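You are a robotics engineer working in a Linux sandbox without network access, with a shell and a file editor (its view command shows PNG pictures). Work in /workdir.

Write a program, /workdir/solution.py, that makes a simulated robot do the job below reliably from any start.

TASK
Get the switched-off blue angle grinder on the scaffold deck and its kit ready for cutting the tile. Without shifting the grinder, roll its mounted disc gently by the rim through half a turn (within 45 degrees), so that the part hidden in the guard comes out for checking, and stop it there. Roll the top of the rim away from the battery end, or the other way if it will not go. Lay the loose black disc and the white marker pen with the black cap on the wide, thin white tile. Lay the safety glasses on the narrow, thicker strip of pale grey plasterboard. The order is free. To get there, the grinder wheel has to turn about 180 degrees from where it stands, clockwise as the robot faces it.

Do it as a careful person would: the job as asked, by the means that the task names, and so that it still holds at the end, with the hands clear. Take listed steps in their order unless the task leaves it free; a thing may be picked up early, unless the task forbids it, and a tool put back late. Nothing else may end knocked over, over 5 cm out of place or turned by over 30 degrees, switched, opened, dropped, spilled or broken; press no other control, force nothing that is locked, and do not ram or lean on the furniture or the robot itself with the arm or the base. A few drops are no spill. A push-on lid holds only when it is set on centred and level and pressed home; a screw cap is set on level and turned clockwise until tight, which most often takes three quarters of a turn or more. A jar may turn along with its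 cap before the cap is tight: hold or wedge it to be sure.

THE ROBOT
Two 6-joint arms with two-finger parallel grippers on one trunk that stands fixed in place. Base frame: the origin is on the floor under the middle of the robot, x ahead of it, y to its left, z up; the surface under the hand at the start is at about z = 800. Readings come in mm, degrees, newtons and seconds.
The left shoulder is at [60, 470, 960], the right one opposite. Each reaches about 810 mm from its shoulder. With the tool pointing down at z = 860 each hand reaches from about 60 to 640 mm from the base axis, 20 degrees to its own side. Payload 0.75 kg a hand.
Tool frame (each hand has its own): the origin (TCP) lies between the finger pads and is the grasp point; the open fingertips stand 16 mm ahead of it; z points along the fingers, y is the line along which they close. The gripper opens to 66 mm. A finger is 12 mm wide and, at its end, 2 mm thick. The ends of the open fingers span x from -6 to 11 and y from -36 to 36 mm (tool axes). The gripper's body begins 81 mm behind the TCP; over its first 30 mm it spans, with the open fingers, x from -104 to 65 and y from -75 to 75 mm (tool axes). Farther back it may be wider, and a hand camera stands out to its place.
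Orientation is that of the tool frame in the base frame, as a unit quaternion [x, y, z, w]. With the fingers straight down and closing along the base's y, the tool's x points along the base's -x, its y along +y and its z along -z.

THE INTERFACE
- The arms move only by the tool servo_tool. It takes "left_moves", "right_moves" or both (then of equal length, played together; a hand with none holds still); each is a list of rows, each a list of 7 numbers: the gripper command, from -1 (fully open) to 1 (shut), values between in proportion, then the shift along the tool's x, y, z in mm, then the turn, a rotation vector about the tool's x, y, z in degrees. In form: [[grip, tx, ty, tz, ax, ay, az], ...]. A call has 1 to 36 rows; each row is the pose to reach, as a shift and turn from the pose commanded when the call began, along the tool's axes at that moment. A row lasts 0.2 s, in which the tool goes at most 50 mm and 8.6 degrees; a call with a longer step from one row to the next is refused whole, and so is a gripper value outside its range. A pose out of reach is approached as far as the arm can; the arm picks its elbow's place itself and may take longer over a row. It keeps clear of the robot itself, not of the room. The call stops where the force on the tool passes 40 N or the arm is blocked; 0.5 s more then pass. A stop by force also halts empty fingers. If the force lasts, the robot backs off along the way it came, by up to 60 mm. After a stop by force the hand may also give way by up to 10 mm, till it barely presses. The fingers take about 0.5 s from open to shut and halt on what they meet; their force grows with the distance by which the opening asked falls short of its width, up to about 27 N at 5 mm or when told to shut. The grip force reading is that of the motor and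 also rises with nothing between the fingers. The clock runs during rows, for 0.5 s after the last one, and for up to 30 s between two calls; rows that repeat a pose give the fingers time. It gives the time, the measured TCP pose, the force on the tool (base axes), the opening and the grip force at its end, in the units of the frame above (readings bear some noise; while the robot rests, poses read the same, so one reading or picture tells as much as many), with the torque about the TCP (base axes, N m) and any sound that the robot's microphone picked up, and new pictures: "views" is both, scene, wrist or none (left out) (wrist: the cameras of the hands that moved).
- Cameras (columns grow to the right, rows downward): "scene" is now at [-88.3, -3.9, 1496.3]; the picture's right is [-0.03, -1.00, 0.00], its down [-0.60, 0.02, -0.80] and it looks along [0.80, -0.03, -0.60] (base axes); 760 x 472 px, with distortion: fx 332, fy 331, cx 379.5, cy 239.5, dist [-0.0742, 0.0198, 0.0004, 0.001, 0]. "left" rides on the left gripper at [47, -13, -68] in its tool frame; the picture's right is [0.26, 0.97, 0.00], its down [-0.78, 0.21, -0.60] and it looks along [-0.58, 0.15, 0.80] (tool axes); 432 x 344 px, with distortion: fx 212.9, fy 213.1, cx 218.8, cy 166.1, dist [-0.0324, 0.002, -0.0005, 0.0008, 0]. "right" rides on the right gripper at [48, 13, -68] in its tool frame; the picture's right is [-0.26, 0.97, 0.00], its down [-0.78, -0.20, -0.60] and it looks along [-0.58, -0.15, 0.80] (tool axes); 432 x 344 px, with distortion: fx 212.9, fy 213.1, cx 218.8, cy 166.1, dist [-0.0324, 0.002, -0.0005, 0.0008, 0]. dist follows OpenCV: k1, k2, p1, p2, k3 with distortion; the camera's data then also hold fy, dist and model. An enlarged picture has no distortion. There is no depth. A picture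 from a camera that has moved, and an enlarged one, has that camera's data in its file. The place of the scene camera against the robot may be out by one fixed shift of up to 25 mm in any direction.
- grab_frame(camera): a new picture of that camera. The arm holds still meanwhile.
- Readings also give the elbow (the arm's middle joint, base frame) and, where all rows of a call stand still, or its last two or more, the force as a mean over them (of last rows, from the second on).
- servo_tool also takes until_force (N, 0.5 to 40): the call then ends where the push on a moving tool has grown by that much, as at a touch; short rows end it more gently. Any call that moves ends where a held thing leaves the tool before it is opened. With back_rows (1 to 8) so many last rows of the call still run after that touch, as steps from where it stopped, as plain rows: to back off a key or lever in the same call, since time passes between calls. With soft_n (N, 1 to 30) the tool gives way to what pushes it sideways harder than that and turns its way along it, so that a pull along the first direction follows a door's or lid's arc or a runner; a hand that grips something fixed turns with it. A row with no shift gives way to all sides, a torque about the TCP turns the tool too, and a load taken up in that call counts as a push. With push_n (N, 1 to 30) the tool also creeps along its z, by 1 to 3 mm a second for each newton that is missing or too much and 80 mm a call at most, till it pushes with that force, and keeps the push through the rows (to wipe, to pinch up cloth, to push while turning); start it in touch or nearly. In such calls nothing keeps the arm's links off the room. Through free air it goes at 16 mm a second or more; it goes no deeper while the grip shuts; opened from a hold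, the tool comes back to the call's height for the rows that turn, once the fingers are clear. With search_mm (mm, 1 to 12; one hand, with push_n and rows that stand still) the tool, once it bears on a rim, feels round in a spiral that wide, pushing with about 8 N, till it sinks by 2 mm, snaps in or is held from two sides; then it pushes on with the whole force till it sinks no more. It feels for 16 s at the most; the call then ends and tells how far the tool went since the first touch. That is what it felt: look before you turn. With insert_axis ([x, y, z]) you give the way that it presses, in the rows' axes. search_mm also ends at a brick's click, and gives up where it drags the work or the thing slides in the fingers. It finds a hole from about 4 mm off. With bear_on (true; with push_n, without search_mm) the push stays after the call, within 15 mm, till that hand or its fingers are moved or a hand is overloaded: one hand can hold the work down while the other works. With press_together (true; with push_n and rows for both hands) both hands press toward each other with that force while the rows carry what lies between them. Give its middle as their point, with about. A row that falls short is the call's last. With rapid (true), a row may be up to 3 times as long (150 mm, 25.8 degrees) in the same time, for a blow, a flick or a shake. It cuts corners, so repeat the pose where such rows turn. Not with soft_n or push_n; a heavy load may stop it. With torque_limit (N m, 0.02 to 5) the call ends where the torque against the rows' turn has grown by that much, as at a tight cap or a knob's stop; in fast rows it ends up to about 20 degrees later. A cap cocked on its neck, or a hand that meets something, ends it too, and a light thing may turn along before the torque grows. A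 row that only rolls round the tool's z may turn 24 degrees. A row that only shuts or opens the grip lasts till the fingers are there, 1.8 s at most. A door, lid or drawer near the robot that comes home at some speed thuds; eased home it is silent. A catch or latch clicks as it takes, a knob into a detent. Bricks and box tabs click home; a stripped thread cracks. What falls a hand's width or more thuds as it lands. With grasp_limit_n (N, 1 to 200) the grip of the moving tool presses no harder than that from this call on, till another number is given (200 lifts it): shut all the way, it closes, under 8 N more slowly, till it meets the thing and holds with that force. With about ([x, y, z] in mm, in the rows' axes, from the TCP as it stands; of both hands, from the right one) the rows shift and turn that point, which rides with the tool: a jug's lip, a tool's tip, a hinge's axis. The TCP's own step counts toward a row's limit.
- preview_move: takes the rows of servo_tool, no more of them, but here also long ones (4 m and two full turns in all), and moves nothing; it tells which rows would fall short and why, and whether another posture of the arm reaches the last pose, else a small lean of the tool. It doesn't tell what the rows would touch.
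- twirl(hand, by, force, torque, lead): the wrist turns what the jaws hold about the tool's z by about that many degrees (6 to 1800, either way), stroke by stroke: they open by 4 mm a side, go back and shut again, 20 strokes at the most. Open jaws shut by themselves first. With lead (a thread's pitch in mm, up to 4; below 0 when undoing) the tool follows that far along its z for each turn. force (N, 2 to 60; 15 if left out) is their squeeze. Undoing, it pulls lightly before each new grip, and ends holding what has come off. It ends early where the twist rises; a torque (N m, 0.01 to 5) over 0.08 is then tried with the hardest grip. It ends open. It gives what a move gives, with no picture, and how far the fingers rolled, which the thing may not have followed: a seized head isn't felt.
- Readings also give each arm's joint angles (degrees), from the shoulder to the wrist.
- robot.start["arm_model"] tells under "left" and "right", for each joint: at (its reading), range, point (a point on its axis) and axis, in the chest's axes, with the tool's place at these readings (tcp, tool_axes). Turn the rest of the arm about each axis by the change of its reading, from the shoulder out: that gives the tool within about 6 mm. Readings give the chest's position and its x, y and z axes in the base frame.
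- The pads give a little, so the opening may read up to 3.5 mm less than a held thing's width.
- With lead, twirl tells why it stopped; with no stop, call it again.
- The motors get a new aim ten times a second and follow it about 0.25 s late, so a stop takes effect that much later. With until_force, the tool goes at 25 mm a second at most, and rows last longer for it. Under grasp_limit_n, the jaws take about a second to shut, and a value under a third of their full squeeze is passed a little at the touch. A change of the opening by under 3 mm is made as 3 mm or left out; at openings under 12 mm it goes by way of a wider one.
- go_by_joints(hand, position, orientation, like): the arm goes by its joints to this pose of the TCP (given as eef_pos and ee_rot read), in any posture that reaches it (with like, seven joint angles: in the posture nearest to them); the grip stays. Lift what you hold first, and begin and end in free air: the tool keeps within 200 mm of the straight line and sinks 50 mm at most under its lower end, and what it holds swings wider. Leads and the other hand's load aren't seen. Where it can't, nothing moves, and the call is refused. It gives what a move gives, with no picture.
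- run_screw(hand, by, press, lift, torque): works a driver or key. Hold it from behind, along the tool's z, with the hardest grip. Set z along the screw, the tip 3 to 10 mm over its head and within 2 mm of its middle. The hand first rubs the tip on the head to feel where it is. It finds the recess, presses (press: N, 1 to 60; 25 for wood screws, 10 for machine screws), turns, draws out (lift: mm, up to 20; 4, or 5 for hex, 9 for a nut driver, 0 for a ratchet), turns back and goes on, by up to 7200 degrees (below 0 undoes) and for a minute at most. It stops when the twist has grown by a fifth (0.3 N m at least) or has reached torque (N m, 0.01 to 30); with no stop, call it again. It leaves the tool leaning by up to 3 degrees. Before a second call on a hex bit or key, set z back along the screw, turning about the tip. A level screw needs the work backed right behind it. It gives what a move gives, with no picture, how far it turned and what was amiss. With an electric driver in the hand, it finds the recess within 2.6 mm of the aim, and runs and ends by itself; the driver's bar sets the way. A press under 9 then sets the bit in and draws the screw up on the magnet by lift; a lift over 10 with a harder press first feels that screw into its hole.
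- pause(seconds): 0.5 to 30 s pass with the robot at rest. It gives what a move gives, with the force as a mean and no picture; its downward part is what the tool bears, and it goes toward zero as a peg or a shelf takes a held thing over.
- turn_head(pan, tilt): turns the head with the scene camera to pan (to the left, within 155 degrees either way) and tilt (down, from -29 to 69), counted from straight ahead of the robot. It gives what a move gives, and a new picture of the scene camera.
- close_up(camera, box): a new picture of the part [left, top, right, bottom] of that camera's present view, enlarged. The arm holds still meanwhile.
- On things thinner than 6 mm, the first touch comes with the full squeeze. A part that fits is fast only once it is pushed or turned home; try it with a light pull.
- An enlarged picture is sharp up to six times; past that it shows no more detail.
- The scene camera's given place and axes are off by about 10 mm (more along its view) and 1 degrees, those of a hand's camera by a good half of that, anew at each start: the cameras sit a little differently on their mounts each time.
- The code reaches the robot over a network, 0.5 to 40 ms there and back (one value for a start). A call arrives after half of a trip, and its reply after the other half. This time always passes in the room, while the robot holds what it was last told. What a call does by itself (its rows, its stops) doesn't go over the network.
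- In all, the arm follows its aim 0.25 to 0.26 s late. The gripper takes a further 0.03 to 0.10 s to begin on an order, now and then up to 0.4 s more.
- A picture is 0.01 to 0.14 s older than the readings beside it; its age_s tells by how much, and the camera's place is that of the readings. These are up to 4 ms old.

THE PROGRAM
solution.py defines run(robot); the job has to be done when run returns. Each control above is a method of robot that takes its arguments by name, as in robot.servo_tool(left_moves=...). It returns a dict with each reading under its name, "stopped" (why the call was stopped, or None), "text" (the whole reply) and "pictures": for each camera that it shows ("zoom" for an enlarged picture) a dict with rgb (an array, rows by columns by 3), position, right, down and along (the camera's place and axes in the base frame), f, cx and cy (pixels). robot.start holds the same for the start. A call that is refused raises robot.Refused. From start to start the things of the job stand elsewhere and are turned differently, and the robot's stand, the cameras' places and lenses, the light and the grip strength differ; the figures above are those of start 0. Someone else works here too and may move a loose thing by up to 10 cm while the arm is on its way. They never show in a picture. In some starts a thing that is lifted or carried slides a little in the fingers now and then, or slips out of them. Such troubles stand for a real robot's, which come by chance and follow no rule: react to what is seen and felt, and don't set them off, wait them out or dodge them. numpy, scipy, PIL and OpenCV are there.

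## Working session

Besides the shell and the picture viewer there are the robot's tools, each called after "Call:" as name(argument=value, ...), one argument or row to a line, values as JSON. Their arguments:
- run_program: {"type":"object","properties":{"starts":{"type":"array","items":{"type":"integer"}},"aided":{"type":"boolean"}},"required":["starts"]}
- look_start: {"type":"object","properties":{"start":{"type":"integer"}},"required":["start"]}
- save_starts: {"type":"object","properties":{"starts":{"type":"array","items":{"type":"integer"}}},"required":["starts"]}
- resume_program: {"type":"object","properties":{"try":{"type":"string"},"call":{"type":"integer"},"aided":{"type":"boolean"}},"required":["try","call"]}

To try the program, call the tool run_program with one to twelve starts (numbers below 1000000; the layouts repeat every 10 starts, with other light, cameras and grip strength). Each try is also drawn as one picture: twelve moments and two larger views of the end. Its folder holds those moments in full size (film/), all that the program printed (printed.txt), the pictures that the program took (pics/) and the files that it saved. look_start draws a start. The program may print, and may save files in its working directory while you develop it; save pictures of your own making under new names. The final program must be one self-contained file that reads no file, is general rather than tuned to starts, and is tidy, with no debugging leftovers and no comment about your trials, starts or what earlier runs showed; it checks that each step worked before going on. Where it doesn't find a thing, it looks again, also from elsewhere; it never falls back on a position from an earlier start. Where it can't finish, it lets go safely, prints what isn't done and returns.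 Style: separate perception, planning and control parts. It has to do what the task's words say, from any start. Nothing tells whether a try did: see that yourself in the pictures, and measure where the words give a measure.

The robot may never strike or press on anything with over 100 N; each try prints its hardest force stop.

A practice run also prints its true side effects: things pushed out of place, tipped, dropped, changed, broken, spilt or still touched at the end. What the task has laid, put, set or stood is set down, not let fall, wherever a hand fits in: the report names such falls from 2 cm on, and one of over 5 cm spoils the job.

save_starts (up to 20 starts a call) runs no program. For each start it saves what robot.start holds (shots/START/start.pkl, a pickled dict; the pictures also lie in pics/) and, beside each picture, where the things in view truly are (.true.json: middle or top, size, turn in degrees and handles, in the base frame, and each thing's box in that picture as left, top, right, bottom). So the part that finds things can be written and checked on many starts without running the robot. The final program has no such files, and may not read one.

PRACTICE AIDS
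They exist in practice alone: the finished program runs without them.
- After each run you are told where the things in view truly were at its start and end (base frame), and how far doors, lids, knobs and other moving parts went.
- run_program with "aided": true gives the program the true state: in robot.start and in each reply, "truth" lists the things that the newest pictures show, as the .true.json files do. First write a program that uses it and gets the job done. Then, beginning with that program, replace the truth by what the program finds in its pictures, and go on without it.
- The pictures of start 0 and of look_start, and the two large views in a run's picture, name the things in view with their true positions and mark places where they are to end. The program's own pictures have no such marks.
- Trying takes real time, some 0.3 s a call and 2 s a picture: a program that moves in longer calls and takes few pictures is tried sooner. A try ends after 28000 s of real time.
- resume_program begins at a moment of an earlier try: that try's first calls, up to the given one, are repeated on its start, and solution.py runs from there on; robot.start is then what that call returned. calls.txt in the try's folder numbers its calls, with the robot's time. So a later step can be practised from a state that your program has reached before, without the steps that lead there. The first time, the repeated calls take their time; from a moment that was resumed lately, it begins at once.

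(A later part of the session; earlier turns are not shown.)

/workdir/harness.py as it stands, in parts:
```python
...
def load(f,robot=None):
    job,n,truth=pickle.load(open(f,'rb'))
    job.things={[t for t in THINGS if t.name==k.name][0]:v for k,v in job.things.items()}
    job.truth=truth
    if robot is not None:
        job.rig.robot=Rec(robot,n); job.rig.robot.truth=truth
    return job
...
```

```bash
cd /workdir && cat src/f_find.py src/g_plan.py
```

```text
# =============================================================================
# Perception: finding the things
# =============================================================================

class Chart:
    """The edges and colours that pictures from one camera place show on the deck."""
    STEP = 2.0
    DIRECTIONS = 16
    BLOCK = 130
    BORDER = 110

    def __init__(self, views, centre, half):
        self.views = views
        self.layers = {}
        for view in views:
            self.plan = Plan(view, centre, half, self.STEP, DECK_Z)
            if self.plan.valid.any():
                for key, layer in self._layers(self.plan).items():
                    layer = np.pad(layer * self.plan.valid, self.BORDER).astype(np.float32)
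                    self.layers[key] = np.maximum(layer, self.layers.get(key, 0.0))

    def _layers(self, plan):
        slope = np.dstack(np.gradient(cv2.GaussianBlur(plan.shade, (0, 0), 0.6)))
        size = np.linalg.norm(slope, axis=-1)
        strength, normals = size / np.hypot(size, 0.025), unit(slope)
        tone = plan.shade - np.median(plan.shade[plan.valid])
        blueness = np.log((plan.rgb[..., 2] + 10.0) / (plan.rgb[..., 0] + 10.0))
        layers = {k: strength * np.clip(normals @ heading(360.0 * k / self.DIRECTIONS)[:2], 0, 1) ** 6
                  for k in range(self.DIRECTIONS)}
        layers[BLACK] = np.clip((-tone - 0.2) / 0.35, 0, 1)
        layers = {key: cv2.GaussianBlur(cv2.dilate(layer.astype(np.float32), np.ones((3, 3))), (0, 0), 0.7)
                  for key, layer in layers.items()}
        for k in range(self.DIRECTIONS):
            layers[EITHER, k] = np.maximum(layers[k], layers[(k + self.DIRECTIONS // 2) % self.DIRECTIONS])
        layers[BLUE] = np.clip((blueness - np.median(blueness[plan.valid]) - 0.15) / 0.3, 0, 1)
        layers[PLAIN] = np.exp(-(cv2.GaussianBlur(size, (0, 0), 2.0) / 0.015) ** 2) * (tone > -0.15)
        return layers

    def _flatten(self, points, z=DECK_Z):
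        """Where the camera's rays through these points meet a level plane."""
        eye = self.views[0].pose.place
        return eye + (points - eye) * (z - eye[2]) / (points[..., 2:] - eye[2])

    def lifted(self, place, z):
        """The shift that takes a place along the camera's ray to another height."""
        return self._flatten(place, z) - place

    def _template(self, shape, pose):
        """The layer, the cell offset and the weight of each probe for a shape at this pose."""
        view = self.views[0]
        probes = []
        for part in (p for p in shape.parts if p.look):
            points, ahead = rim(part, pose, view, 9.0)
            places = self._flatten(pose.apply(points))
            outward = unit(np.cross(self._flatten(pose.apply(points + ahead)) - places, UP))
            if part.look == WIRE:
                outward = np.r_[outward, -outward]
                places = np.r_[places, places] + outward * part.width / 2
            else:
                outward *= np.sign(((places - places.mean(0)) * outward).sum(1))[:, None]
            for place, normal in zip(places, outward * (-1 if part.look == BRIGHT else 1)):
                k = round(bearing(normal) * self.DIRECTIONS / 360.0) % self.DIRECTIONS
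                probes.append(((EITHER, k) if part.look == EITHER else k, place, 1.0))
        edge_count = len(probes)
        for key, points in shape.patches.items():
            probes += [(key, place, 0.7 * edge_count / len(points)) for place in self._flatten(pose.apply(points))]
        keys, places, weights = zip(*probes)
        offsets = np.round((np.array(places) - self._flatten(self._middle(shape, pose)))[:, :2] / self.STEP)
        offsets = np.clip(offsets.astype(int), -self.BORDER, self.BORDER) + self.BORDER
        return zip(keys, offsets, np.array(weights, np.float32) / sum(weights))

    @staticmethod
    def _middle(shape, pose):
        return pose.place + UP * shape.top / 2

    def guesses(self, shape, count=3):
        """The likeliest poses of a shape on the deck, best first, each with a score up to 1."""
        size = np.array(self.plan.valid.shape)
        best, yaws = np.zeros(size), np.zeros(size)
        for i in range(0, size[0], self.BLOCK):
            for j in range(0, size[1], self.BLOCK):
                block = np.s_[i:i + self.BLOCK, j:j + self.BLOCK]
                rows, columns = best[block].shape
                middle = self.plan.places([i + rows / 2, j + columns / 2])
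                for yaw in np.arange(0.0, shape.period, 4.0):
                    score = np.zeros((rows, columns), np.float32)
                    for key, (a, b), weight in self._template(shape, Pose.level(middle, yaw)):
                        score += weight * self.layers[key][i + a:i + a + rows, j + b:j + b + columns]
                    yaws[block][score > best[block]] = yaw
                    best[block] = np.maximum(best[block], score)
        peaks = sorted(map(tuple, np.argwhere(best == ndimage.maximum_filter(best, 15))), key=lambda c: -best[c])
        return [(best[cell], Pose.level(at_height(self._flatten(self.plan.places(cell), DECK_Z + shape.top / 2), DECK_Z),
                                        yaws[cell])) for cell in peaks[:count]]


# =============================================================================
# Planning
# =============================================================================

LEAST_SLACK = 15.0
CRUISE_Z = DECK_Z + 130.0
CARRY_Z = DECK_Z + 34.0
STAND_OFF = 55.0

HAND_BODY = np.r_[box_corners(np.linspace(-104, 65, 9), np.linspace(-75, 75, 7), (-81, -111)),
                  box_corners((30, 65), (-30, 0, 30), [-52])]


def tool_axes(yaw, lean=np.zeros(3)):
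    """A tool that points down, turned by `yaw` and then tipped by a level rotation vector."""
    return turn(lean) @ turn(UP * yaw) @ TOOL_DOWN


def yaw_and_lean(axes):
    pointing = axes[:, 2]
    lean = unit(np.cross(-UP, pointing)) * np.degrees(np.arccos(np.clip(-pointing[2], -1.0, 1.0)))
    return bearing((turn(-lean) @ axes @ TOOL_DOWN)[:, 0]), lean


def tool_with_tips_at(point, axes):
    return Pose(point - axes @ FINGER_END, axes)


def backed_off(tool, distance):
    return tool.shifted(-distance * tool.axes[:, 2])


def hand_points(width):
    return np.concatenate([HAND_BODY, *both_fingers(FINGER_HULL, width)])


def bulk(shape):
    """Points spread through the room that a thing takes."""
    return np.concatenate([box_corners(*np.linspace(low, high, 5).T) for low, high in shape.blocks])


def clearance(points, things):
    """The least distance from these points to any of the things (shape: pose)."""
    gaps = [np.inf]
    for shape, pose in things.items():
        local = pose.local(points)
        gaps += [np.linalg.norm(local - np.clip(local, low, high), axis=1).min() for low, high in shape.blocks]
    return min(gaps)


def without(things, *shapes):
    return {shape: pose for shape, pose in things.items() if shape not in shapes}


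class Routes:
    """Ways for one arm's tool."""

    def __init__(self, model):
        self.model = model

    def outward(self, tool):
        return unit(at_height(self.model.wrist(tool) - self.model.shoulder, 0.0))

    def roll(self, tool):
        """About how far the wrist is rolled from the middle of its range."""
        return wrap(yaw_and_lean(tool.axes)[0] - bearing(self.outward(tool)))

    def line(self, start, goal, step):
        """Poses from one to another, turning the way round that the wrist allows."""
        ends = np.array([[*p.place, bearing(self.outward(p)) + self.roll(p), *yaw_and_lean(p.axes)[1]]
                         for p in (start, goal)])
        change = ends[1] - ends[0]
        swing = abs(change[3]) + np.linalg.norm(change[4:])
        count = int(np.ceil(max(np.linalg.norm(change[:3]) / step, swing / min(6.0, 0.4 * step), 1e-3)))
        return [Pose(row[:3], tool_axes(row[3], row[4:])) for row in np.linspace(*ends, count + 1)[1:]]

    def reaches(self, tool):
        if self.model.slack(tool) < LEAST_SLACK or abs(self.roll(tool)) > 155.0:
            return False
        angles = self.model.zero
        for pose in [*self.line(self.model.tool, tool, 30.0)[::4], tool]:
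            angles = self.model.inverse(self.drawn_in(pose), angles)
            if angles is None:
                return False
        return self.model.margin(angles) > 8.0

    def drawn_in(self, tool):
        while self.model.slack(tool) < LEAST_SLACK:
            tool = tool.shifted(-2.0 * self.outward(tool))
        return tool

    def leant_out(self, tool):
        for _ in range(30):
            if self.model.slack(tool) >= LEAST_SLACK:
                break
            tool = tool.turned(np.cross(self.outward(tool), UP))
        return self.drawn_in(tool)

    def overhead(self, start, goal):
        """The way of an empty hand: up, across above everything, and down."""
        tops = [tool.shifted(UP * max(0.0, CRUISE_Z - tool.apply(hand_points(OPEN_WIDTH))[:, 2].min()))
                for tool in (start, goal)]
        legs = zip([start, *tops], [*tops, goal])
        return [self.drawn_in(pose) for a, b in legs for pose in self.line(a, b, 30.0)]

    def low(self, start, goal, load, things):
        """The way of a hand with a load (points in the tool's frame): close over the deck, round the grinder."""
        tall = {GRINDER: things[GRINDER]} if GRINDER in things else {}
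        aside = unit(np.cross(goal.place - start.place, UP))
        if tall and aside @ (things[GRINDER].apply([-40.0, -140.0, 0.0]) - start.place) > 0:
            aside = -aside
        points = np.r_[load, hand_points(OPEN_WIDTH)]

        def carried(tool, swerve):
            tool = self.leant_out(at_carrying_height(tool.shifted(swerve * aside)))
            return at_carrying_height(tool)

        def at_carrying_height(tool):
            return tool.shifted(UP * (CARRY_Z - tool.apply(load)[:, 2].min()))

        way = [start, *self.line(start, goal, 12.0)]
        wanted = min(22.0, *(clearance(carried(end, 0.0).apply(points), tall) - 1.0 for end in (start, goal)))
        swerves = np.array([next((s for s in np.arange(0.0, 200.0, 5.0)
                                  if clearance(carried(tool, s).apply(points), tall) >= wanted), np.nan)
                            for tool in way])
        if np.isnan(swerves).any():
            return None
        steps = np.abs(np.subtract.outer(*[np.arange(len(way))] * 2))
        swerves = (swerves - 8.0 * steps).max(1)
        corners = [start, carried(start, 0.0), *map(carried, way, swerves), carried(goal, 0.0)]
        return [pose for a, b in zip(corners, corners[1:]) for pose in self.line(a, b, 20.0)]


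@dataclass
class Grip:
    """How the tool holds a thing: its pose in the thing's frame, and what the fingers do."""
    pose: Pose
    width: float
    opening: float
    force: float
    cost: float

    def holds(self, reading):
        """Whether this reading of the opening tells of the thing between the fingers."""
        return max(self.width - 6.0, 0.7) < reading < self.width + 5.0


def disc_grips():
    """One finger in the bore and one on the rim."""
    inner = BORE_RADIUS - 1.5
    for side, flip, lean in itertools.product(range(0, 360, 15), (90, -90), range(-30, 31, 5)):
        axes = tool_axes(side + flip) @ turn([0.0, lean, 0.0])
        tips = heading(side) * (DISC_RADIUS + inner) / 2 + UP * (0.3 + 5.0 * abs(np.sin(np.radians(lean))))
        tips += at_height(1.5 * axes[:, 2], 0.0)
        yield Grip(tool_with_tips_at(tips, axes), DISC_RADIUS - inner, DISC_RADIUS - inner + 14.0, 200.0,
                   (lean / 12.0) ** 2)


def pen_grips():
    """Across the barrel, as deep as the deck allows."""
    for flip, along, pitch, roll in itertools.product((0, 180), (-30, 0, 35), range(-45, 46, 5), range(-30, 31, 5)):
        axes = turn([roll, 0.0, 0.0]) @ turn([0.0, pitch, 0.0]) @ tool_axes(flip)
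        depth = (PEN_RADIUS - 1.0 - np.abs(axes[2, :2]) @ [5.0, PEN_RADIUS]) / -axes[2, 2]
        if depth > 2.0:
            tips = np.array([along, 0.0, PEN_RADIUS]) + depth * axes[:, 2]
            yield Grip(tool_with_tips_at(tips, axes), 2 * PEN_RADIUS, 38.0 - abs(roll) / 3.0, 200.0,
                       (pitch / 35.0) ** 2 + (roll / 14.0) ** 2 + (along / 45.0) ** 2)


def glasses_grips():
    """On the brow bar, with the fingers sloping like the lens under it."""
    bridge = GLASSES_FRAME[5]
    for end, flip, lean in itertools.product(GLASSES_FRAME[[4, 6]], (90, -90), (30, 35, 40, 45)):
        bar = unit(end - bridge)
        ahead = unit(np.cross(bar, UP)) * np.sign(bar[1])
        axes = tool_axes(bearing(ahead) + flip, np.cross(ahead, UP) * lean)
        yield Grip(tool_with_tips_at(bridge + 12.0 * bar + 11.0 * axes[:, 2], axes), 5.0, 24.0, 14.0,
                   ((lean - 36.0) / 10.0) ** 2)


GRIPS = {DISC: disc_grips, PEN: pen_grips, GLASSES: glasses_grips}


def rests(shape, side):
    """Poses for a thing in the frame of its base, each with a cost; `side` is the disc's half of the tile."""
    if shape is DISC:
        for x, yaw in itertools.product((-14.0, 0.0, 14.0), range(0, 360, 15)):
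            yield Pose.level([x, 28.0 * side, TILE_THICKNESS], yaw), (x / 25.0) ** 2
    elif shape is PEN:
        for x, yaw, roll in itertools.product((-8.0, 0.0, 8.0), (0, 180), range(-45, 46, 5)):
            pose = Pose.level([x, -62.0 * side, TILE_THICKNESS], yaw)
            yield pose.turned([roll, 0.0, 0.0], pose.place + UP * PEN_RADIUS), (x / 15.0) ** 2
    else:
        for x, yaw in itertools.product((-30.0, 0.0, 30.0), (90, -90)):
            yield Pose.level([x, 0.0, STRIP_THICKNESS], yaw).shifted(-10.0 * heading(yaw)), (x / 40.0) ** 2


@dataclass
class Transfer:
    """Which hand takes a thing how, and where it lays it (in the frame of its base)."""
    shape: Shape
    hand: str
    grip: Grip
    rest: Pose
    cost: float


def strain(model, tools):
    """A cost that grows as the arm stretches to these poses of the tool."""
    slack = np.array([model.slack(tool) for tool in tools])
    return np.where(slack < LEAST_SLACK + 2.0, np.inf, (np.maximum(40.0 - slack, 0.0) / 20.0) ** 2)


def has_room(routes, tool, opening, things):
    """Whether the hand gets to this pose along its fingers without touching anything else."""
    body = tool.apply(HAND_BODY)
    fingers = tool.apply(np.concatenate(both_fingers(FINGER_HULL, opening)))
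    return (body[:, 2].min() > DECK_Z + 28.0 and clearance(fingers, things) > 3.0
            and all(clearance(body - back * tool.axes[:, 2], things) > 12.0 for back in (0.0, 25.0, STAND_OFF))
            and routes.reaches(tool))


def plan_transfer(shape, things, routes, side):
    """The least strained way to lay a thing on its base, or None."""
    base = BASES[shape]
    others = without(things, shape)
    places, place_costs = zip(*rests(shape, side))
    goals = [things[base] @ place for place in places]
    options = []
    for (hand, arm), grip in itertools.product(routes.items(), GRIPS[shape]()):
        pick = things[shape] @ grip.pose
        cost = grip.cost + strain(arm.model, [pick])[0]
        if np.isfinite(cost):
            tools = [goal @ grip.pose for goal in goals]
            tilts = np.degrees(np.arcsin([tool.axes[2, 1] for tool in tools])) * (shape is PEN)
            costs = cost + strain(arm.model, tools) + place_costs + (tilts / 20.0) ** 2
            costs += (arm.roll(pick) / 150.0) ** 2
            options += [(costs[k], hand, grip, k) for k in np.argsort(costs)[:8] if np.isfinite(costs[k])]
    blocked = set()
    for cost, hand, grip, k in sorted(options, key=lambda option: option[0]):
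        arm, pick, place = routes[hand], things[shape] @ grip.pose, goals[k] @ grip.pose
        if (hand, id(grip)) in blocked or not has_room(arm, pick, grip.opening, without(others, base)):
            blocked.add((hand, id(grip)))
        elif (has_room(arm, place, grip.width + 10.0, without(others, base))
              and arm.low(pick, place, grip.pose.local(bulk(shape)), others)):
            return Transfer(shape, hand, grip, places[k], cost)
    return None


def wheel_stroke(grinder, start, tilt, sweep, depth=10.0):
    """Tool poses that pinch the wheel's rim and roll it by `sweep`, from `start` degrees off its top.

    Angles count toward the battery; `tilt` is that of the tool at the beginning.
    """
    axis = np.array([1.0, 0.0, 0.0])
    tips = WHEEL_CENTRE + turn(axis * start) @ UP * (WHEEL_RADIUS - depth)
    pinch = tool_with_tips_at(tips, tool_axes(90.0, axis * tilt))
    angles = np.linspace(0.0, sweep, 1 + int(np.ceil(abs(sweep) / 3.0)))
    return [grinder @ pinch.turned(axis * angle, WHEEL_CENTRE) for angle in angles]


def rim_angle(grinder, tool):
    """Where the fingers hold the rim, counted from the wheel's top toward the battery."""
    _, y, z = grinder.local(tool.apply(FINGER_END - [0.0, 0.0, 4.0])) - WHEEL_CENTRE
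    return float(np.degrees(np.arctan2(-y, z)))
```

```bash
cd /workdir && cat src/h_control.py src/i_job.py harness.py
```

```text
# =============================================================================
# Control
# =============================================================================

class Setback(Exception):
    """A step did not go as planned."""


class Rig:
    """The robot, its newest readings and its calibration."""

    def __init__(self, robot):
        self.robot = robot
        self.readings = dict(robot.start)
        models = {name: ArmModel(robot.start, name) for name in HANDS}
        mounts = {name: self.read_pose(name).inverse() @ View(robot.start["pictures"][name], name).pose
                  for name in HANDS}
        self.calibration = Calibration(models, mounts)
        self.hands = {name: Hand(self, name, models[name]) for name in HANDS}
        self.overview = None

    def call(self, control, **arguments):
        try:
            reply = getattr(self.robot, control)(**arguments)
        except self.robot.Refused as refusal:
            raise Setback(f"the robot refused {control}: {refusal}") from refusal
        self.readings.update(reply)
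        return reply

    def read_pose(self, hand):
        return Pose(np.array(self.readings[f"{hand}_eef_pos"], float),
                    Rotation.from_quat(self.readings[f"{hand}_ee_rot"]).as_matrix())

    def face_deck(self):
        self.overview = View(self.call("turn_head", pan=0, tilt=48)["pictures"]["scene"], "scene")

    def enlarge(self, view, point, span):
        """A new, enlarged picture around a point, `span` mm wide there."""
        zoom = np.clip(view.size[0] / (span * view.pixels_per_mm(point)), 1.2, 6.0)
        size = view.size / zoom
        corner = np.clip(view.project(point) - size / 2, 0, view.size - size)
        reply = self.call("close_up", camera=view.camera, box=[int(v) for v in (*corner, *(corner + size))])
        return View(reply["pictures"]["zoom"], view.camera)

    def head_view(self, point, span):
        """An enlarged picture of the head's camera, with the arms marked as being in the way."""
        view = self.calibration.corrected(self.enlarge(self.overview, point, span))
        return view.seen_from(view.pose, [hull for hand in self.hands.values() for hull in hand.hulls()])


class Hand:
    """Moves one hand to true poses, and looks through its camera."""
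    MOST_ROWS = 18

    def __init__(self, rig, name, model):
        self.rig, self.name, self.model = rig, name, model
        self.routes = Routes(model)
        self.side = 1.0 if name == "left" else -1.0
        self.opening = OPEN_WIDTH

    @property
    def angles(self):
        return self.model.pick(self.rig.readings[f"{self.name}_joint angles"])

    @property
    def width(self):
        return self.rig.readings[f"{self.name}_gripper_width"]

    @property
    def pose(self):
        return self.rig.calibration.true_tool(self.name, self.rig.read_pose(self.name), self.angles)

    def hulls(self):
        """Convex pieces that hold the hand and the arm."""
        tool = self.pose
        joints = self.model.forward(self.angles)[1]
        ball = rounded_box((-50, 50), (-50, 50), (-50, 50), 20)
        spine = [joints[1], joints[2], joints[4], backed_off(tool, 130.0).place]
        return [*(np.r_[a + ball, b + ball] for a, b in zip(spine, spine[1:])), tool.apply(HAND_BODY),
                *map(tool.apply, both_fingers(FINGER_HULL, self.width))]

    def look(self, references=()):
        picture = self.rig.call("grab_frame", camera=self.name)["pictures"][self.name]
        return self.rig.calibration.learn(View(picture, self.name), self.angles, self.width, references)

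    def _rows(self, poses):
        """Rows that take the tool from where it is through these true poses."""
        start, angles = self.rig.read_pose(self.name), self.angles
        offset = self.pose.inverse() @ start
        rows = []
        for pose in poses:
            reached = self.model.inverse(pose @ offset, angles)
            if reached is not None:
                angles, read = reached, pose @ offset
                offset = self.rig.calibration.true_tool(self.name, read, angles).inverse() @ read
            step = start.inverse() @ pose @ offset
            rows.append(np.r_[step.place, turn_of(step.axes)])
        return rows

    def _play(self, rows, **options):
        grip = 1.0 - 2.0 * self.opening / OPEN_WIDTH
        steps = [np.zeros(6)]
        for row in rows:
            change = row - steps[-1]
            count = int(max(np.linalg.norm(change[:3]) / 45.0, np.linalg.norm(change[3:]) / 8.0)) + 1
            steps += list(np.linspace(steps[-1], row, count + 1)[1:])
        moves = [[grip, *map(float, step)] for step in steps[1:]]
        return self.rig.call("servo_tool", **{f"{self.name}_moves": moves}, **options)["stopped"]

    def follow(self, poses, **options):
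        for part in np.array_split(np.arange(len(poses)), -(-len(poses) // self.MOST_ROWS)):
            stopped = self._play(self._rows([poses[k] for k in part]), **options)
            if stopped:
                raise Setback(f"the {self.name} arm was stopped: {stopped}")

    def slide(self, goal, step=10.0, **options):
        self.follow(self.routes.line(self.pose, goal, step), **options)

    def miss(self, goal):
        """How far the fingertips are from where this pose has them, counting a lean as well."""
        now = self.pose
        return max(np.linalg.norm(now.apply(FINGER_END) - goal.apply(FINGER_END)),
                   0.6 * np.linalg.norm(turn_of(now.axes.T @ goal.axes)))

    def settle(self, goal, within, tries=6, step=10.0):
        """Go to a pose and make up for the arm's sag and friction."""
        for _ in range(tries):
            if self.miss(goal) <= within:
                break
            self.slide(goal, step)
        return self.miss(goal)

    def travel(self, goal):
        self.follow(self.routes.overhead(self.pose, goal))

    def set_opening(self, opening, **options):
        self.opening = min(opening, OPEN_WIDTH)
        self._play([np.zeros(6)] * 3, **options)

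    def park(self):
        rest = Pose(np.array([300.0, 540.0 * self.side, DECK_Z + 280.0]), TOOL_DOWN)
        if level_distance(self.pose.place, rest.place) > 30.0:
            self.travel(rest)


# =============================================================================
# The job
# =============================================================================

WORK_CENTRE, WORK_HALF = np.array([520.0, 0.0, DECK_Z]), np.array([290.0, 580.0])

# Poses that show the deck to the left hand's camera: x, y, yaw, lean and the way of the lean.
TOUR = ((430, 330, 0, 0, 0), (430, 220, -45, 0, 0), (400, 150, -100, 0, 0), (400, 150, -160, 0, 0),
        (400, 200, -90, 20, -90), (480, 130, -30, 30, -30), (420, 200, 20, 20, 90), (400, 220, 70, 0, 0))


class Job:
    def __init__(self, robot):
        self.rig = Rig(robot)
        self.hands = self.rig.hands
        self.things = {}

    def deck_views(self):
        """Overlapping pictures of the whole deck from the head, with both hands out of the way."""
        for hand in self.hands.values():
            hand.park()
        return [self.rig.enlarge(self.rig.overview, at_height([480.0, y], DECK_Z), 760.0) for y in (-300, 0, 300)]

    def calibrate(self):
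        calibration = self.rig.calibration
        self.rig.face_deck()
        overviews = self.deck_views()
        for view in overviews:
            calibration.learn(view)
        for hand in self.hands.values():
            references = [Plan(view, *view.footprint(), 3.0, DECK_Z) for view in map(calibration.corrected, overviews)]
            views = []
            for x, y, yaw, lean, way in TOUR:
                axes = tool_axes(yaw * hand.side, lean * np.cross(heading(way * hand.side), UP))
                hand.travel(Pose(np.array([x, y * hand.side, DECK_Z + 175.0]), axes))
                views.append(hand.look(() if views else references))
            calibration.learn_fingers(hand.name, views)
            hand.park()

    def floor_under(self, shape, place):
        """The height of what a thing at this place would lie on."""
        if shape in BASES:
            for base in (TILE, STRIP):
                if base in self.things and clearance(at_height(place, self.things[base].place[2])[None], {base: self.things[base]}) == 0:
                    return self.things[base].place[2] + base.top
        return DECK_Z

    def search(self, shape, chart):
        """Find a thing anywhere on a chart."""
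        fits = []
        for score, guess in chart.guesses(shape):
            guess = guess.shifted(chart.lifted(guess.place, self.floor_under(shape, guess.place)))
            fit = fit_shape(shape.parts, guess, chart.views, np.r_[0.01, 0.01, 4.0, 8.0, 8.0, 0.1])
            fits.append((fit.support + score, fit))
        merit, fit = max(fits, key=lambda entry: entry[0])
        return fit.pose if merit > 1.3 else None

    def survey(self, shapes=THINGS):
        views = [self.rig.calibration.corrected(view) for view in self.deck_views()]
        chart = Chart(views, WORK_CENTRE, WORK_HALF)
        for shape in shapes:
            pose = self.search(shape, chart)
            if pose is None:
                self.things.pop(shape, None)
            else:
                self.things[shape] = pose

    def refine(self, shape, views, rise=1.0):
        """Sharpen a thing's pose from close pictures; False if it is not where it was."""
        fit = fit_shape(shape.parts, self.things[shape], views, np.r_[0.01, 0.01, 3.0, 6.0, 6.0, rise])
        if fit.support < 0.6:
            return False
        self.things[shape] = Pose.level(fit.pose.place, fit.pose.yaw)
        return True

    def pick(self, plan):
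        hand, shape, grip = self.hands[plan.hand], plan.shape, plan.grip
        hand.set_opening(OPEN_WIDTH)
        hand.travel(backed_off(self.things[shape] @ grip.pose, STAND_OFF))
        for back in (STAND_OFF, 30.0):
            hand.settle(backed_off(self.things[shape] @ grip.pose, back), 4.0, 2)
            if not self.refine(shape, [hand.look()], 0.1):
                raise Setback(f"the {shape.name} is not where it was")
        hand.set_opening(grip.opening)
        grasp = self.things[shape] @ grip.pose
        hand.settle(backed_off(grasp, 15.0), 1.2, 4, 4.0)
        hand.settle(grasp, 0.8, 4, 3.0)
        hand.set_opening(0.0, grasp_limit_n=grip.force)
        if not grip.holds(hand.width):
            raise Setback(f"the {shape.name} is not between the fingers")
        return self.things[shape].inverse() @ hand.pose

    def carry(self, plan, hold):
        hand, shape = self.hands[plan.hand], plan.shape
        goal = self.things[BASES[shape]] @ plan.rest @ hold
        way = hand.routes.low(hand.pose, goal, hold.local(bulk(shape)), without(self.things, shape))
        if way is None:
            raise Setback(f"there is no way for the {shape.name}")
        hand.follow(way)
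        if not plan.grip.holds(hand.width):
            raise Setback(f"the {shape.name} has slipped")

    def set_down(self, plan, hold):
        hand, shape = self.hands[plan.hand], plan.shape
        goal = self.things[BASES[shape]] @ plan.rest @ hold
        hand.settle(goal.shifted(UP * 12.0), 2.0, 3, 5.0)
        hand.settle(goal.shifted(UP * 0.5), 1.0, 3, 3.0)
        hand.set_opening(plan.grip.width + 10.0)
        hand.slide(backed_off(hand.pose, STAND_OFF), 8.0)

    def pinch_and_roll(self, hand, start, sweep):
        """One stroke on the wheel; returns how far the fingers took the rim."""
        grinder = self.things[GRINDER]
        for tilt in range(-18, 10, 3):
            first = tilt + max(-sweep, 0.0)
            arc = wheel_stroke(grinder, start, first, sweep)
            if all(hand.model.slack(backed_off(tool, 25.0)) > LEAST_SLACK + 5.0 for tool in arc):
                break
        hand.slide(backed_off(arc[0], 25.0), 15.0)
        hand.set_opening(22.0)
        hand.settle(backed_off(arc[0], 14.0), 1.0, 4, 4.0)
        hand.settle(arc[0], 0.8, 4, 3.0)
        hand.set_opening(0.0, grasp_limit_n=6.0)
        before = rim_angle(grinder, hand.pose)
        for part in np.array_split(np.arange(1, len(arc)), 3):
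            hand.follow([arc[k] for k in part])
        rolled = rim_angle(grinder, hand.pose) - before
        hand.set_opening(22.0)
        hand.slide(backed_off(hand.pose, 30.0), 8.0)
        return rolled

    def study_wheel(self, hand):
        views = []
        for yaw in (0.0, 45.0, 90.0):
            grinder = self.things[GRINDER]
            tool = grinder @ Pose(WHEEL_CENTRE + UP * 95.0 - 25.0 * heading(yaw), tool_axes(yaw))
            hand.travel(hand.routes.drawn_in(tool))
            views.append(hand.look())
        return self.refine(GRINDER, views, 2.0)
"""dev only: logging wrappers"""
import pickle, time, json, core
from core import *
np.set_printoptions(suppress=True,precision=1,linewidth=190)
NAMES={TILE:'wall tile',STRIP:'plasterboard strip',GRINDER:'grinder wheel',DISC:'grinding disc',PEN:'marker pen',GLASSES:'safety glasses'}
LOG=None
def log(*a):
    global LOG
    if LOG is None: LOG=open('log.txt','a')
    print(*a,file=LOG,flush=True)
class Rec:
    def __init__(s,robot,n=0):
        s.r=robot; s.start=robot.start; s.Refused=robot.Refused; s.n=n; s.truth={t['name']:t for t in robot.start.get('truth',[])}; s.calls=[]
    def __getattr__(s,name):
        def f(**kw):
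            r=getattr(s.r,name)(**kw); s.n+=1
            s.truth.update({t['name']:t for t in r.get('truth',None) or []})
            s.calls.append((name,kw,r))
            return r
        return f
def save(job,name):
    r=job.rig.robot; job.rig.robot=None
    pickle.dump((job,r.n,r.truth),open(name+'.pkl','wb')); job.rig.robot=r
    log('saved',name,'at call',r.n)
def load(f,robot=None):
    job,n,truth=pickle.load(open(f,'rb'))
    job.things={[t for t in THINGS if t.name==k.name][0]:v for k,v in job.things.items()}
    job.truth=truth
    if robot is not None:
        job.rig.robot=Rec(robot,n); job.rig.robot.truth=truth
    return job
def spy():
    play=Hand._play
    def _play(self,rows,**o):
        st=play(self,rows,**o); R=self.rig.readings; p=self.pose
        g=getattr(self,'_goal',None); self._goal=None
        e='' if g is None else 'err %s %s'%(p.apply(FINGER_END)-g.apply(FINGER_END),turn_of(p.axes@g.axes.T))
        log(' #%d %s n%d tip'%(self.rig.robot.n,self.name[0],len(rows)),p.apply(FINGER_END),e,'F',np.array(R[self.name+'_wrist_force']).round(0),'w',self.width,R[self.name+'_gripper_force'],'slack %d'%self.model.slack(p),st or '')
        return st
    Hand._play=_play
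    rows=Hand._rows
    def _rows(self,poses):
        self._goal=poses[-1]; return rows(self,poses)
    Hand._rows=_rows
    fs=core.fit_shape
    def fit(parts,guess,views,*a,**k):
        f=fs(parts,guess,views,*a,**k)
        n=[t.name for t in THINGS if t.parts is parts]
        log('   fit',n,[v.camera[0] for v in views],guess.place,round(guess.yaw),'->',f.pose.place,round(f.pose.yaw,1),'sup %.2f n%d'%(f.support,f.count))
        return f
    core.fit_shape=fit
def compare(job):
    for sh,p in job.things.items():
        t=job.rig.robot.truth.get(NAMES[sh])
        if t: log(sh.name,p.place,round(p.yaw,1),'true',t['centre'],t.get('yaw'),'d',(p.place-t['centre'])[:2])
```

View /workdir/start0/pics/000_scene.png

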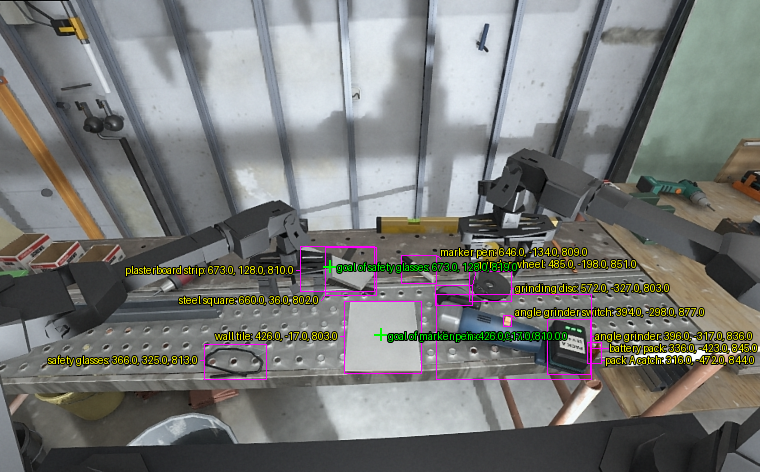

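```bash
cd /workdir && cat solution.py | head -60; ls runs runs/008_start5 runs/008_start5/film; cat ov.py mont.py dev.py; python3 -c "
import json
for t in json.load(open('shots/0/pics/000_scene.true.json')): print(t)
" | cut -c1-400
```

```text
import sys; sys.path.insert(0,'/workdir')
from harness import *
def run(robot):
    j=Job(Rec(robot)); h=j.hands['right']; rig=j.rig; m=h.model
    cmd=[rig.read_pose('right')]; qc=[h.angles]; data=[]
    def play(poses,tag):
        rows=[]
        for p in poses:
            s=cmd[0].inverse()@p; rows.append(np.r_[s.place,turn_of(s.axes)])
            qc[0]=m.inverse(p,qc[0])
        st=h._play(rows); cmd[0]=poses[-1]; R=rig.readings
        data.append(dict(tag=tag,cmd=(poses[-1].place,poses[-1].axes),read=(rig.read_pose('right').place,rig.read_pose('right').axes),q=h.angles,qc=qc[0],F=R['right_wrist_force'],T=R['right_ft_torque'],st=st))
    def go(p,step,tag): 
        L=h.routes.line(cmd[0],p,step)
        for k in range(0,len(L),18): play(L[k:k+18],tag)
    for P in (Pose(np.array([560.,-330,930]),tool_axes(20)),Pose(np.array([620.,-100,900]),tool_axes(35,np.cross(heading(35),UP)*30))):
        go(P,30,'go')
        for d in [-2]*10+[2]*12+[-2]*10: go(cmd[0].shifted(UP*d),10,'z%d'%d)
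        for d in [-1]*5+[1]*8: go(cmd[0].shifted(heading(25)*d),10,'r%d'%d)
        for d in [-1]*6+[1]*8: go(cmd[0].shifted(heading(115)*d),10,'t%d'%d)
        for step in (20,5,2):
            go(cmd[0].shifted(UP*30),step,'up%d'%step); go(cmd[0].shifted(-UP*30),step,'dn%d'%step)
    pickle.dump(data,open('data.pkl','wb'))
runs:
002_start1
003_start4
004_start0
004_start4
005_start0
005_start1
005_start4
006_start4
007_start0
007_start3
007_start5
007_start6
007_start9
008_start5
009_start5

runs/008_start5:
cal.pkl
calls.txt
film
film.png
log.txt
pics
printed.txt
solution.py
wheel.pkl

runs/008_start5/film:
00_0s.png
01_17s.png
02_33s.png
03_56s.png
04_81s.png
05_96s.png
06_115s.png
07_128s.png
08_153s.png
09_181s.png
10_202s.png
11_225s.png
from harness import *
from dev import loadpic
from mont import mont
import glob
def draw(view,items,scale=1,spacing=2):
    im=cv2.resize(view.rgb,None,fx=scale,fy=scale,interpolation=cv2.INTER_CUBIC)
    for parts,pose in items:
      for p in parts:
        pts,_=outline(p,pose,view,spacing)
        for u in view.project(pose.apply(pts)):
            if np.abs(u).max()<3000: cv2.circle(im,tuple(np.round((u+0.5)*scale*16-8).astype(int)),14,(255,0,0) if p.look else (0,255,0),-1,cv2.LINE_AA,4)
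    return im
import sys,numpy as np
from PIL import Image, ImageDraw
def mont(files,out,cols=2,scale=1.0):
    ims=[Image.open(f).convert('RGB') if isinstance(f,str) else Image.fromarray(f) for f in files]
    ims=[i.resize((int(i.width*scale),int(i.height*scale)),Image.LANCZOS) for i in ims]
    w=max(i.width for i in ims);h=max(i.height for i in ims)
    rows=(len(ims)+cols-1)//cols
    M=Image.new('RGB',(w*cols,h*rows))
    for k,i in enumerate(ims):
        if isinstance(files[k],str): ImageDraw.Draw(i).text((3,3),'/'.join(files[k].split('/')[-3::2]),fill=(255,255,0))
        M.paste(i,((k%cols)*w,(k//cols)*h))
    M.save(out)
if __name__=='__main__':
    mont(sys.argv[4:],sys.argv[1],int(sys.argv[2]),float(sys.argv[3]))
import numpy as np, cv2, pickle, json
from scipy.spatial.transform import Rotation as Rot
from scipy.optimize import least_squares
from PIL import Image
np.set_printoptions(suppress=True,precision=2,linewidth=160)
class Cam:
    def __init__(s,pic):
        s.rgb=pic['rgb']; s.p=np.array(pic['position'],float)
        M=np.array([pic['right'],pic['down'],pic['along']],float).T
        u,_,v=np.linalg.svd(M); s.R=u@v
        s.f=np.array([pic['f'],pic.get('fy',pic['f'])]); s.c=np.array([pic['cx'],pic['cy']])
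        s.k=np.array(pic.get('dist',np.zeros(5)),float)
    def moved(s,rv,t):
        import copy
        c=copy.copy(s); c.R=Rot.from_rotvec(rv,degrees=True).as_matrix()@s.R; c.p=s.p+t; return c
    def dist(s,x):
        r2=(x*x).sum(-1,keepdims=True); k=s.k; X,Y=x[...,:1],x[...,1:]
        return x*(1+k[0]*r2+k[1]*r2*r2)+np.concatenate([2*k[2]*X*Y+k[3]*(r2+2*X*X),k[2]*(r2+2*Y*Y)+2*k[3]*X*Y],-1)
    def proj(s,P):
        q=(np.asarray(P,float)-s.p)@s.R
        x=q[...,:2]/np.maximum(q[...,2:],1e-3)
        x=np.clip(x,-2,2)
        return s.dist(x)*s.f+s.c
    def ray(s,uv):
        d=(np.asarray(uv,float)-s.c)/s.f; x=d.copy()
        for _ in range(8): x=x+d-s.dist(x)
        return np.concatenate([x,np.ones_like(x[...,:1])],-1)@s.R.T
    def hit(s,uv,z=800):
        r=s.ray(uv); return s.p+r*((z-s.p[2])/r[...,2:])
    def ortho(s,x0,x1,y0,y1,res,z=800):
        X,Y=np.meshgrid(np.arange(x1,x0,-res),np.arange(y1,y0,-res),indexing='ij')
        uv=s.proj(np.stack([X,Y,X*0+z],-1)).astype(np.float32)
        return cv2.remap(s.rgb,uv[...,0],uv[...,1],cv2.INTER_LINEAR)
def loadpic(f):
    d=json.load(open(f.replace('.png','.json'))); d['rgb']=np.array(Image.open(f).convert('RGB')); return d
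from scipy import ndimage as ndi
def ring_response(img,r,n=24):
    g=cv2.GaussianBlur(np.log(img.astype(np.float32).mean(-1)+10),(0,0),0.9)
    gx=cv2.Sobel(g,cv2.CV_32F,1,0,ksize=3)/8; gy=cv2.Sobel(g,cv2.CV_32F,0,1,ksize=3)/8
    m2=gx*gx+gy*gy; w=1/(m2+0.012**2)
    c2=(gx*gx-gy*gy)*w; s2=2*gx*gy*w
    R=int(r+3); Y,X=np.mgrid[-R:R+1,-R:R+1]; a=np.arctan2(Y,X); k=np.exp(-0.5*((np.hypot(X,Y)-r)/0.9)**2); k/=k.sum()
    return cv2.filter2D(c2,-1,(k*np.cos(2*a)).astype(np.float32))+cv2.filter2D(s2,-1,(k*np.sin(2*a)).astype(np.float32))
def holes(cam,x0,x1,y0,y1,res=0.6,th=0.55,z=800):
    o=cam.ortho(x0,x1,y0,y1,res,z)
    S=np.max([ring_response(o,r/res) for r in (5.6,6.3,7.0)],0)
    S[cv2.dilate((o.sum(-1)==0).astype(np.uint8),np.ones((25,25)))>0]=0
    pk=np.argwhere((S==ndi.maximum_filter(S,int(25/res)))&(S>th))
    out=[]
    for i,j in pk:
        if 0<i<S.shape[0]-1 and 0<j<S.shape[1]-1:
            di=0.5*(S[i-1,j]-S[i+1,j])/(S[i-1,j]-2*S[i,j]+S[i+1,j]-1e-9); dj=0.5*(S[i,j-1]-S[i,j+1])/(S[i,j-1]-2*S[i,j]+S[i,j+1]-1e-9)
            out.append([x1-(i+di)*res,y1-(j+dj)*res,z,S[i,j]])
    return np.array(out).reshape(-1,4),o
def lattice(wheel):
    o=np.array(wheel[:2])-[435,-248]
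    return np.array([[318.56+r*48.09+o[0],178.31+c*50.65-20.3*(r%2)+o[1],800.5] for r in range(5) for c in range(-17,18)])
from scipy.spatial import cKDTree
def true_cam(cam,lat,x0=None,th=0.6):
    tree=cKDTree(lat[:,:2]); best=None
    c0=cam if x0 is None else cam.moved(x0[:3],x0[3:])
    bx=(lat[:,0].min()-50,lat[:,0].max()+50,cam.p[1]-330,cam.p[1]+330)
    H,o=holes(c0,*bx,th=th)
    if len(H)<5: return None
    uv=c0.proj(H[:,:3])
    rng=np.random.default_rng(0)
    starts=[np.zeros(6) if x0 is None else x0]+[np.r_[rng.normal(0,3,3),rng.normal(0,5,3)] for _ in range(10 if x0 is not None else 40)]
    for x in starts:
        for sc in (6,3,1.5,0.7):
            P=cam.moved(x[:3],x[3:]).hit(uv,800.5); d,i=tree.query(P[:,:2])
            s=least_squares(lambda x:np.r_[(cam.moved(x[:3],x[3:]).hit(uv,800.5)-lat[i])[:,:2].ravel(),x[3:]*0.01,x[:3]*0.02],x,loss='cauchy',f_scale=sc,max_nfev=8)
            x=s.x
        d,i=tree.query(cam.moved(x[:3],x[3:]).hit(uv,800.5)[:,:2])
        score=np.sum(np.exp(-d**2/2))-np.linalg.norm(x[3:])/10
        if best is None or score>best[0]: best=(score,x,(d<1.2).sum(),len(d),np.median(d))
        if x0 is not None and (d<1.2).mean()>0.8 and len(d)>7: break
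    x=best[1]; c0=cam.moved(x[:3],x[3:])
    H,o=holes(c0,*bx,th=0.5); d,i=tree.query(H[:,:2]); ok=d<2.5
    if ok.sum()<5: return None
    uv=c0.proj(H[ok,:3]); 
    s=least_squares(lambda x:(cam.moved(x[:3],x[3:]).proj(lat[i[ok]]*[1,1,0]+[0,0,800.5])-uv).ravel(),x,loss='cauchy',f_scale=0.3)
    return s.x,ok.sum(),np.median(abs(s.fun))
JI=[0,1,3,4,5,6]
def fk(m,q):
    R=np.eye(3); t=np.zeros(3); frames=[]
    for i in JI:
        a=np.array(m['axis'][i]); a=a/np.linalg.norm(a); p=np.array(m['point'][i])
        frames.append((R@p+t+[0,0,960],R@a))
        Ri=Rot.from_rotvec(a*np.radians(q[i]-m['at'][i])).as_matrix()
        t=t+R@(p-Ri@p); R=R@Ri
    u,_,v=np.linalg.svd(np.array(m['tool_axes']).T)
    return R@np.array(m['tcp'])+t+[0,0,960],R@u@v,frames
time_s
things
```

```bash
cd /workdir && python3 -c "
import json
for t in json.load(open('shots/0/pics/000_scene.true.json'))['things']: print(t)
" | cut -c1-520; cat runs/008_start5/printed.txt | tail -30; cat t15.py | head -40
```

```text
{'name': 'grinder wheel', 'centre': [485.0, -198.0, 851.0], 'moves': 'turns', 'axis': [0.92, -0.4, 0.0], 'pivot': [485.0, -198.0, 851.0], 'now': -0.0, 'shut_open': [0.0, 360.0], 'box': [435, 285, 472, 305]}
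{'name': 'grinding disc', 'centre': [572.0, -327.0, 803.0], 'size': [115.0, 112.0, 6.0], 'yaw': 30.0, 'tilt': 0, 'foot_top_z': [800.0, 806.0], 'box': [469, 271, 511, 301]}
{'name': 'wall tile', 'centre': [426.0, -17.0, 803.0], 'size': [170.0, 200.0, 7.0], 'yaw': 87.0, 'tilt': 0, 'foot_top_z': [800.0, 807.0], 'box': [344, 301, 421, 373]}
{'name': 'marker pen', 'centre': [646.0, -134.0, 809.0], 'size': [130.0, 19.0, 19.0], 'yaw': 36.0, 'tilt': 0, 'foot_top_z': [799.0, 819.0], 'box': [401, 255, 436, 283]}
{'name': 'safety glasses', 'centre': [366.0, 325.0, 813.0], 'size': [143.0, 91.0, 29.0], 'yaw': 83.0, 'tilt': 0, 'foot_top_z': [798.0, 828.0], 'box': [204, 344, 266, 379]}
{'name': 'plasterboard strip', 'centre': [673.0, 128.0, 810.0], 'size': [270.0, 75.0, 12.0], 'yaw': -122.0, 'tilt': 1, 'foot_top_z': [800.0, 820.0], 'box': [300, 246, 374, 291]}
{'name': 'angle grinder switch', 'centre': [394.0, -298.0, 877.0], 'handles': [[397.0, -299.0, 881.0]], 'moves': 'turns', 'axis': [-0.4, -0.92, 0.0], 'pivot': [391.0, -297.0, 870.0], 'now': -0.0, 'shut_open': [0.0, 60.0], 'box': [503, 315, 511, 326]}
{'name': 'angle grinder', 'centre': [396.0, -317.0, 836.0], 'size': [344.0, 106.0, 72.0], 'yaw': 67.0, 'tilt': 0, 'foot_top_z': [799.0, 872.0], 'box': [436, 294, 591, 379]}
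{'name': 'battery pack', 'centre': [336.0, -423.0, 845.0], 'size': [70.0, 100.0, 50.0], 'yaw': 67.0, 'tilt': 0, 'foot_top_z': [820.0, 870.0], 'box': [547, 319, 590, 374]}
{'name': 'steel square', 'centre': [660.0, 36.0, 802.0], 'size': [170.0, 144.0, 4.0], 'yaw': -22.0, 'tilt': 0, 'foot_top_z': [800.0, 804.0], 'box': [325, 247, 376, 295]}
{'name': 'pack A catch', 'centre': [316.0, -472.0, 844.0], 'handles': [[314.0, -476.0, 864.0]], 'moves': 'turns', 'axis': [-0.92, 0.4, 0.0], 'pivot': [320.0, -460.0, 850.0], 'now': -0.0, 'shut_open': [0.0, 28.0], 'box': [587, 342, 601, 363]}
from ov import *
j=load('runs/008_start5/wheel.pkl'); C=j.rig.calibration
ims=[]
for s in C.sightings[-3:]:
    v=C._placed(s.view,C._camera(s.view,s.effects,s.jitter)[0],66); tool=v.pose@C.lookout('right').inverse()
    print(s.jitter,len(s.holes))
    ims.append(draw(v,[(GRINDER.parts[:1],j.things[GRINDER]),([Part(p,DARK,True) for p in both_fingers(FINGER_OUTLINE,66)],tool)],2))
v=View(loadpic('runs/008_start5/pics/080_right.png'),'right').seen_from(C.lookout('right'))
ims.append(draw(v,[([Part(p,DARK,True) for p in both_fingers(FINGER_OUTLINE,22.1)],Pose.level([0,0,0]))],2))
mont(ims,'tmp/m1.png',2)
```

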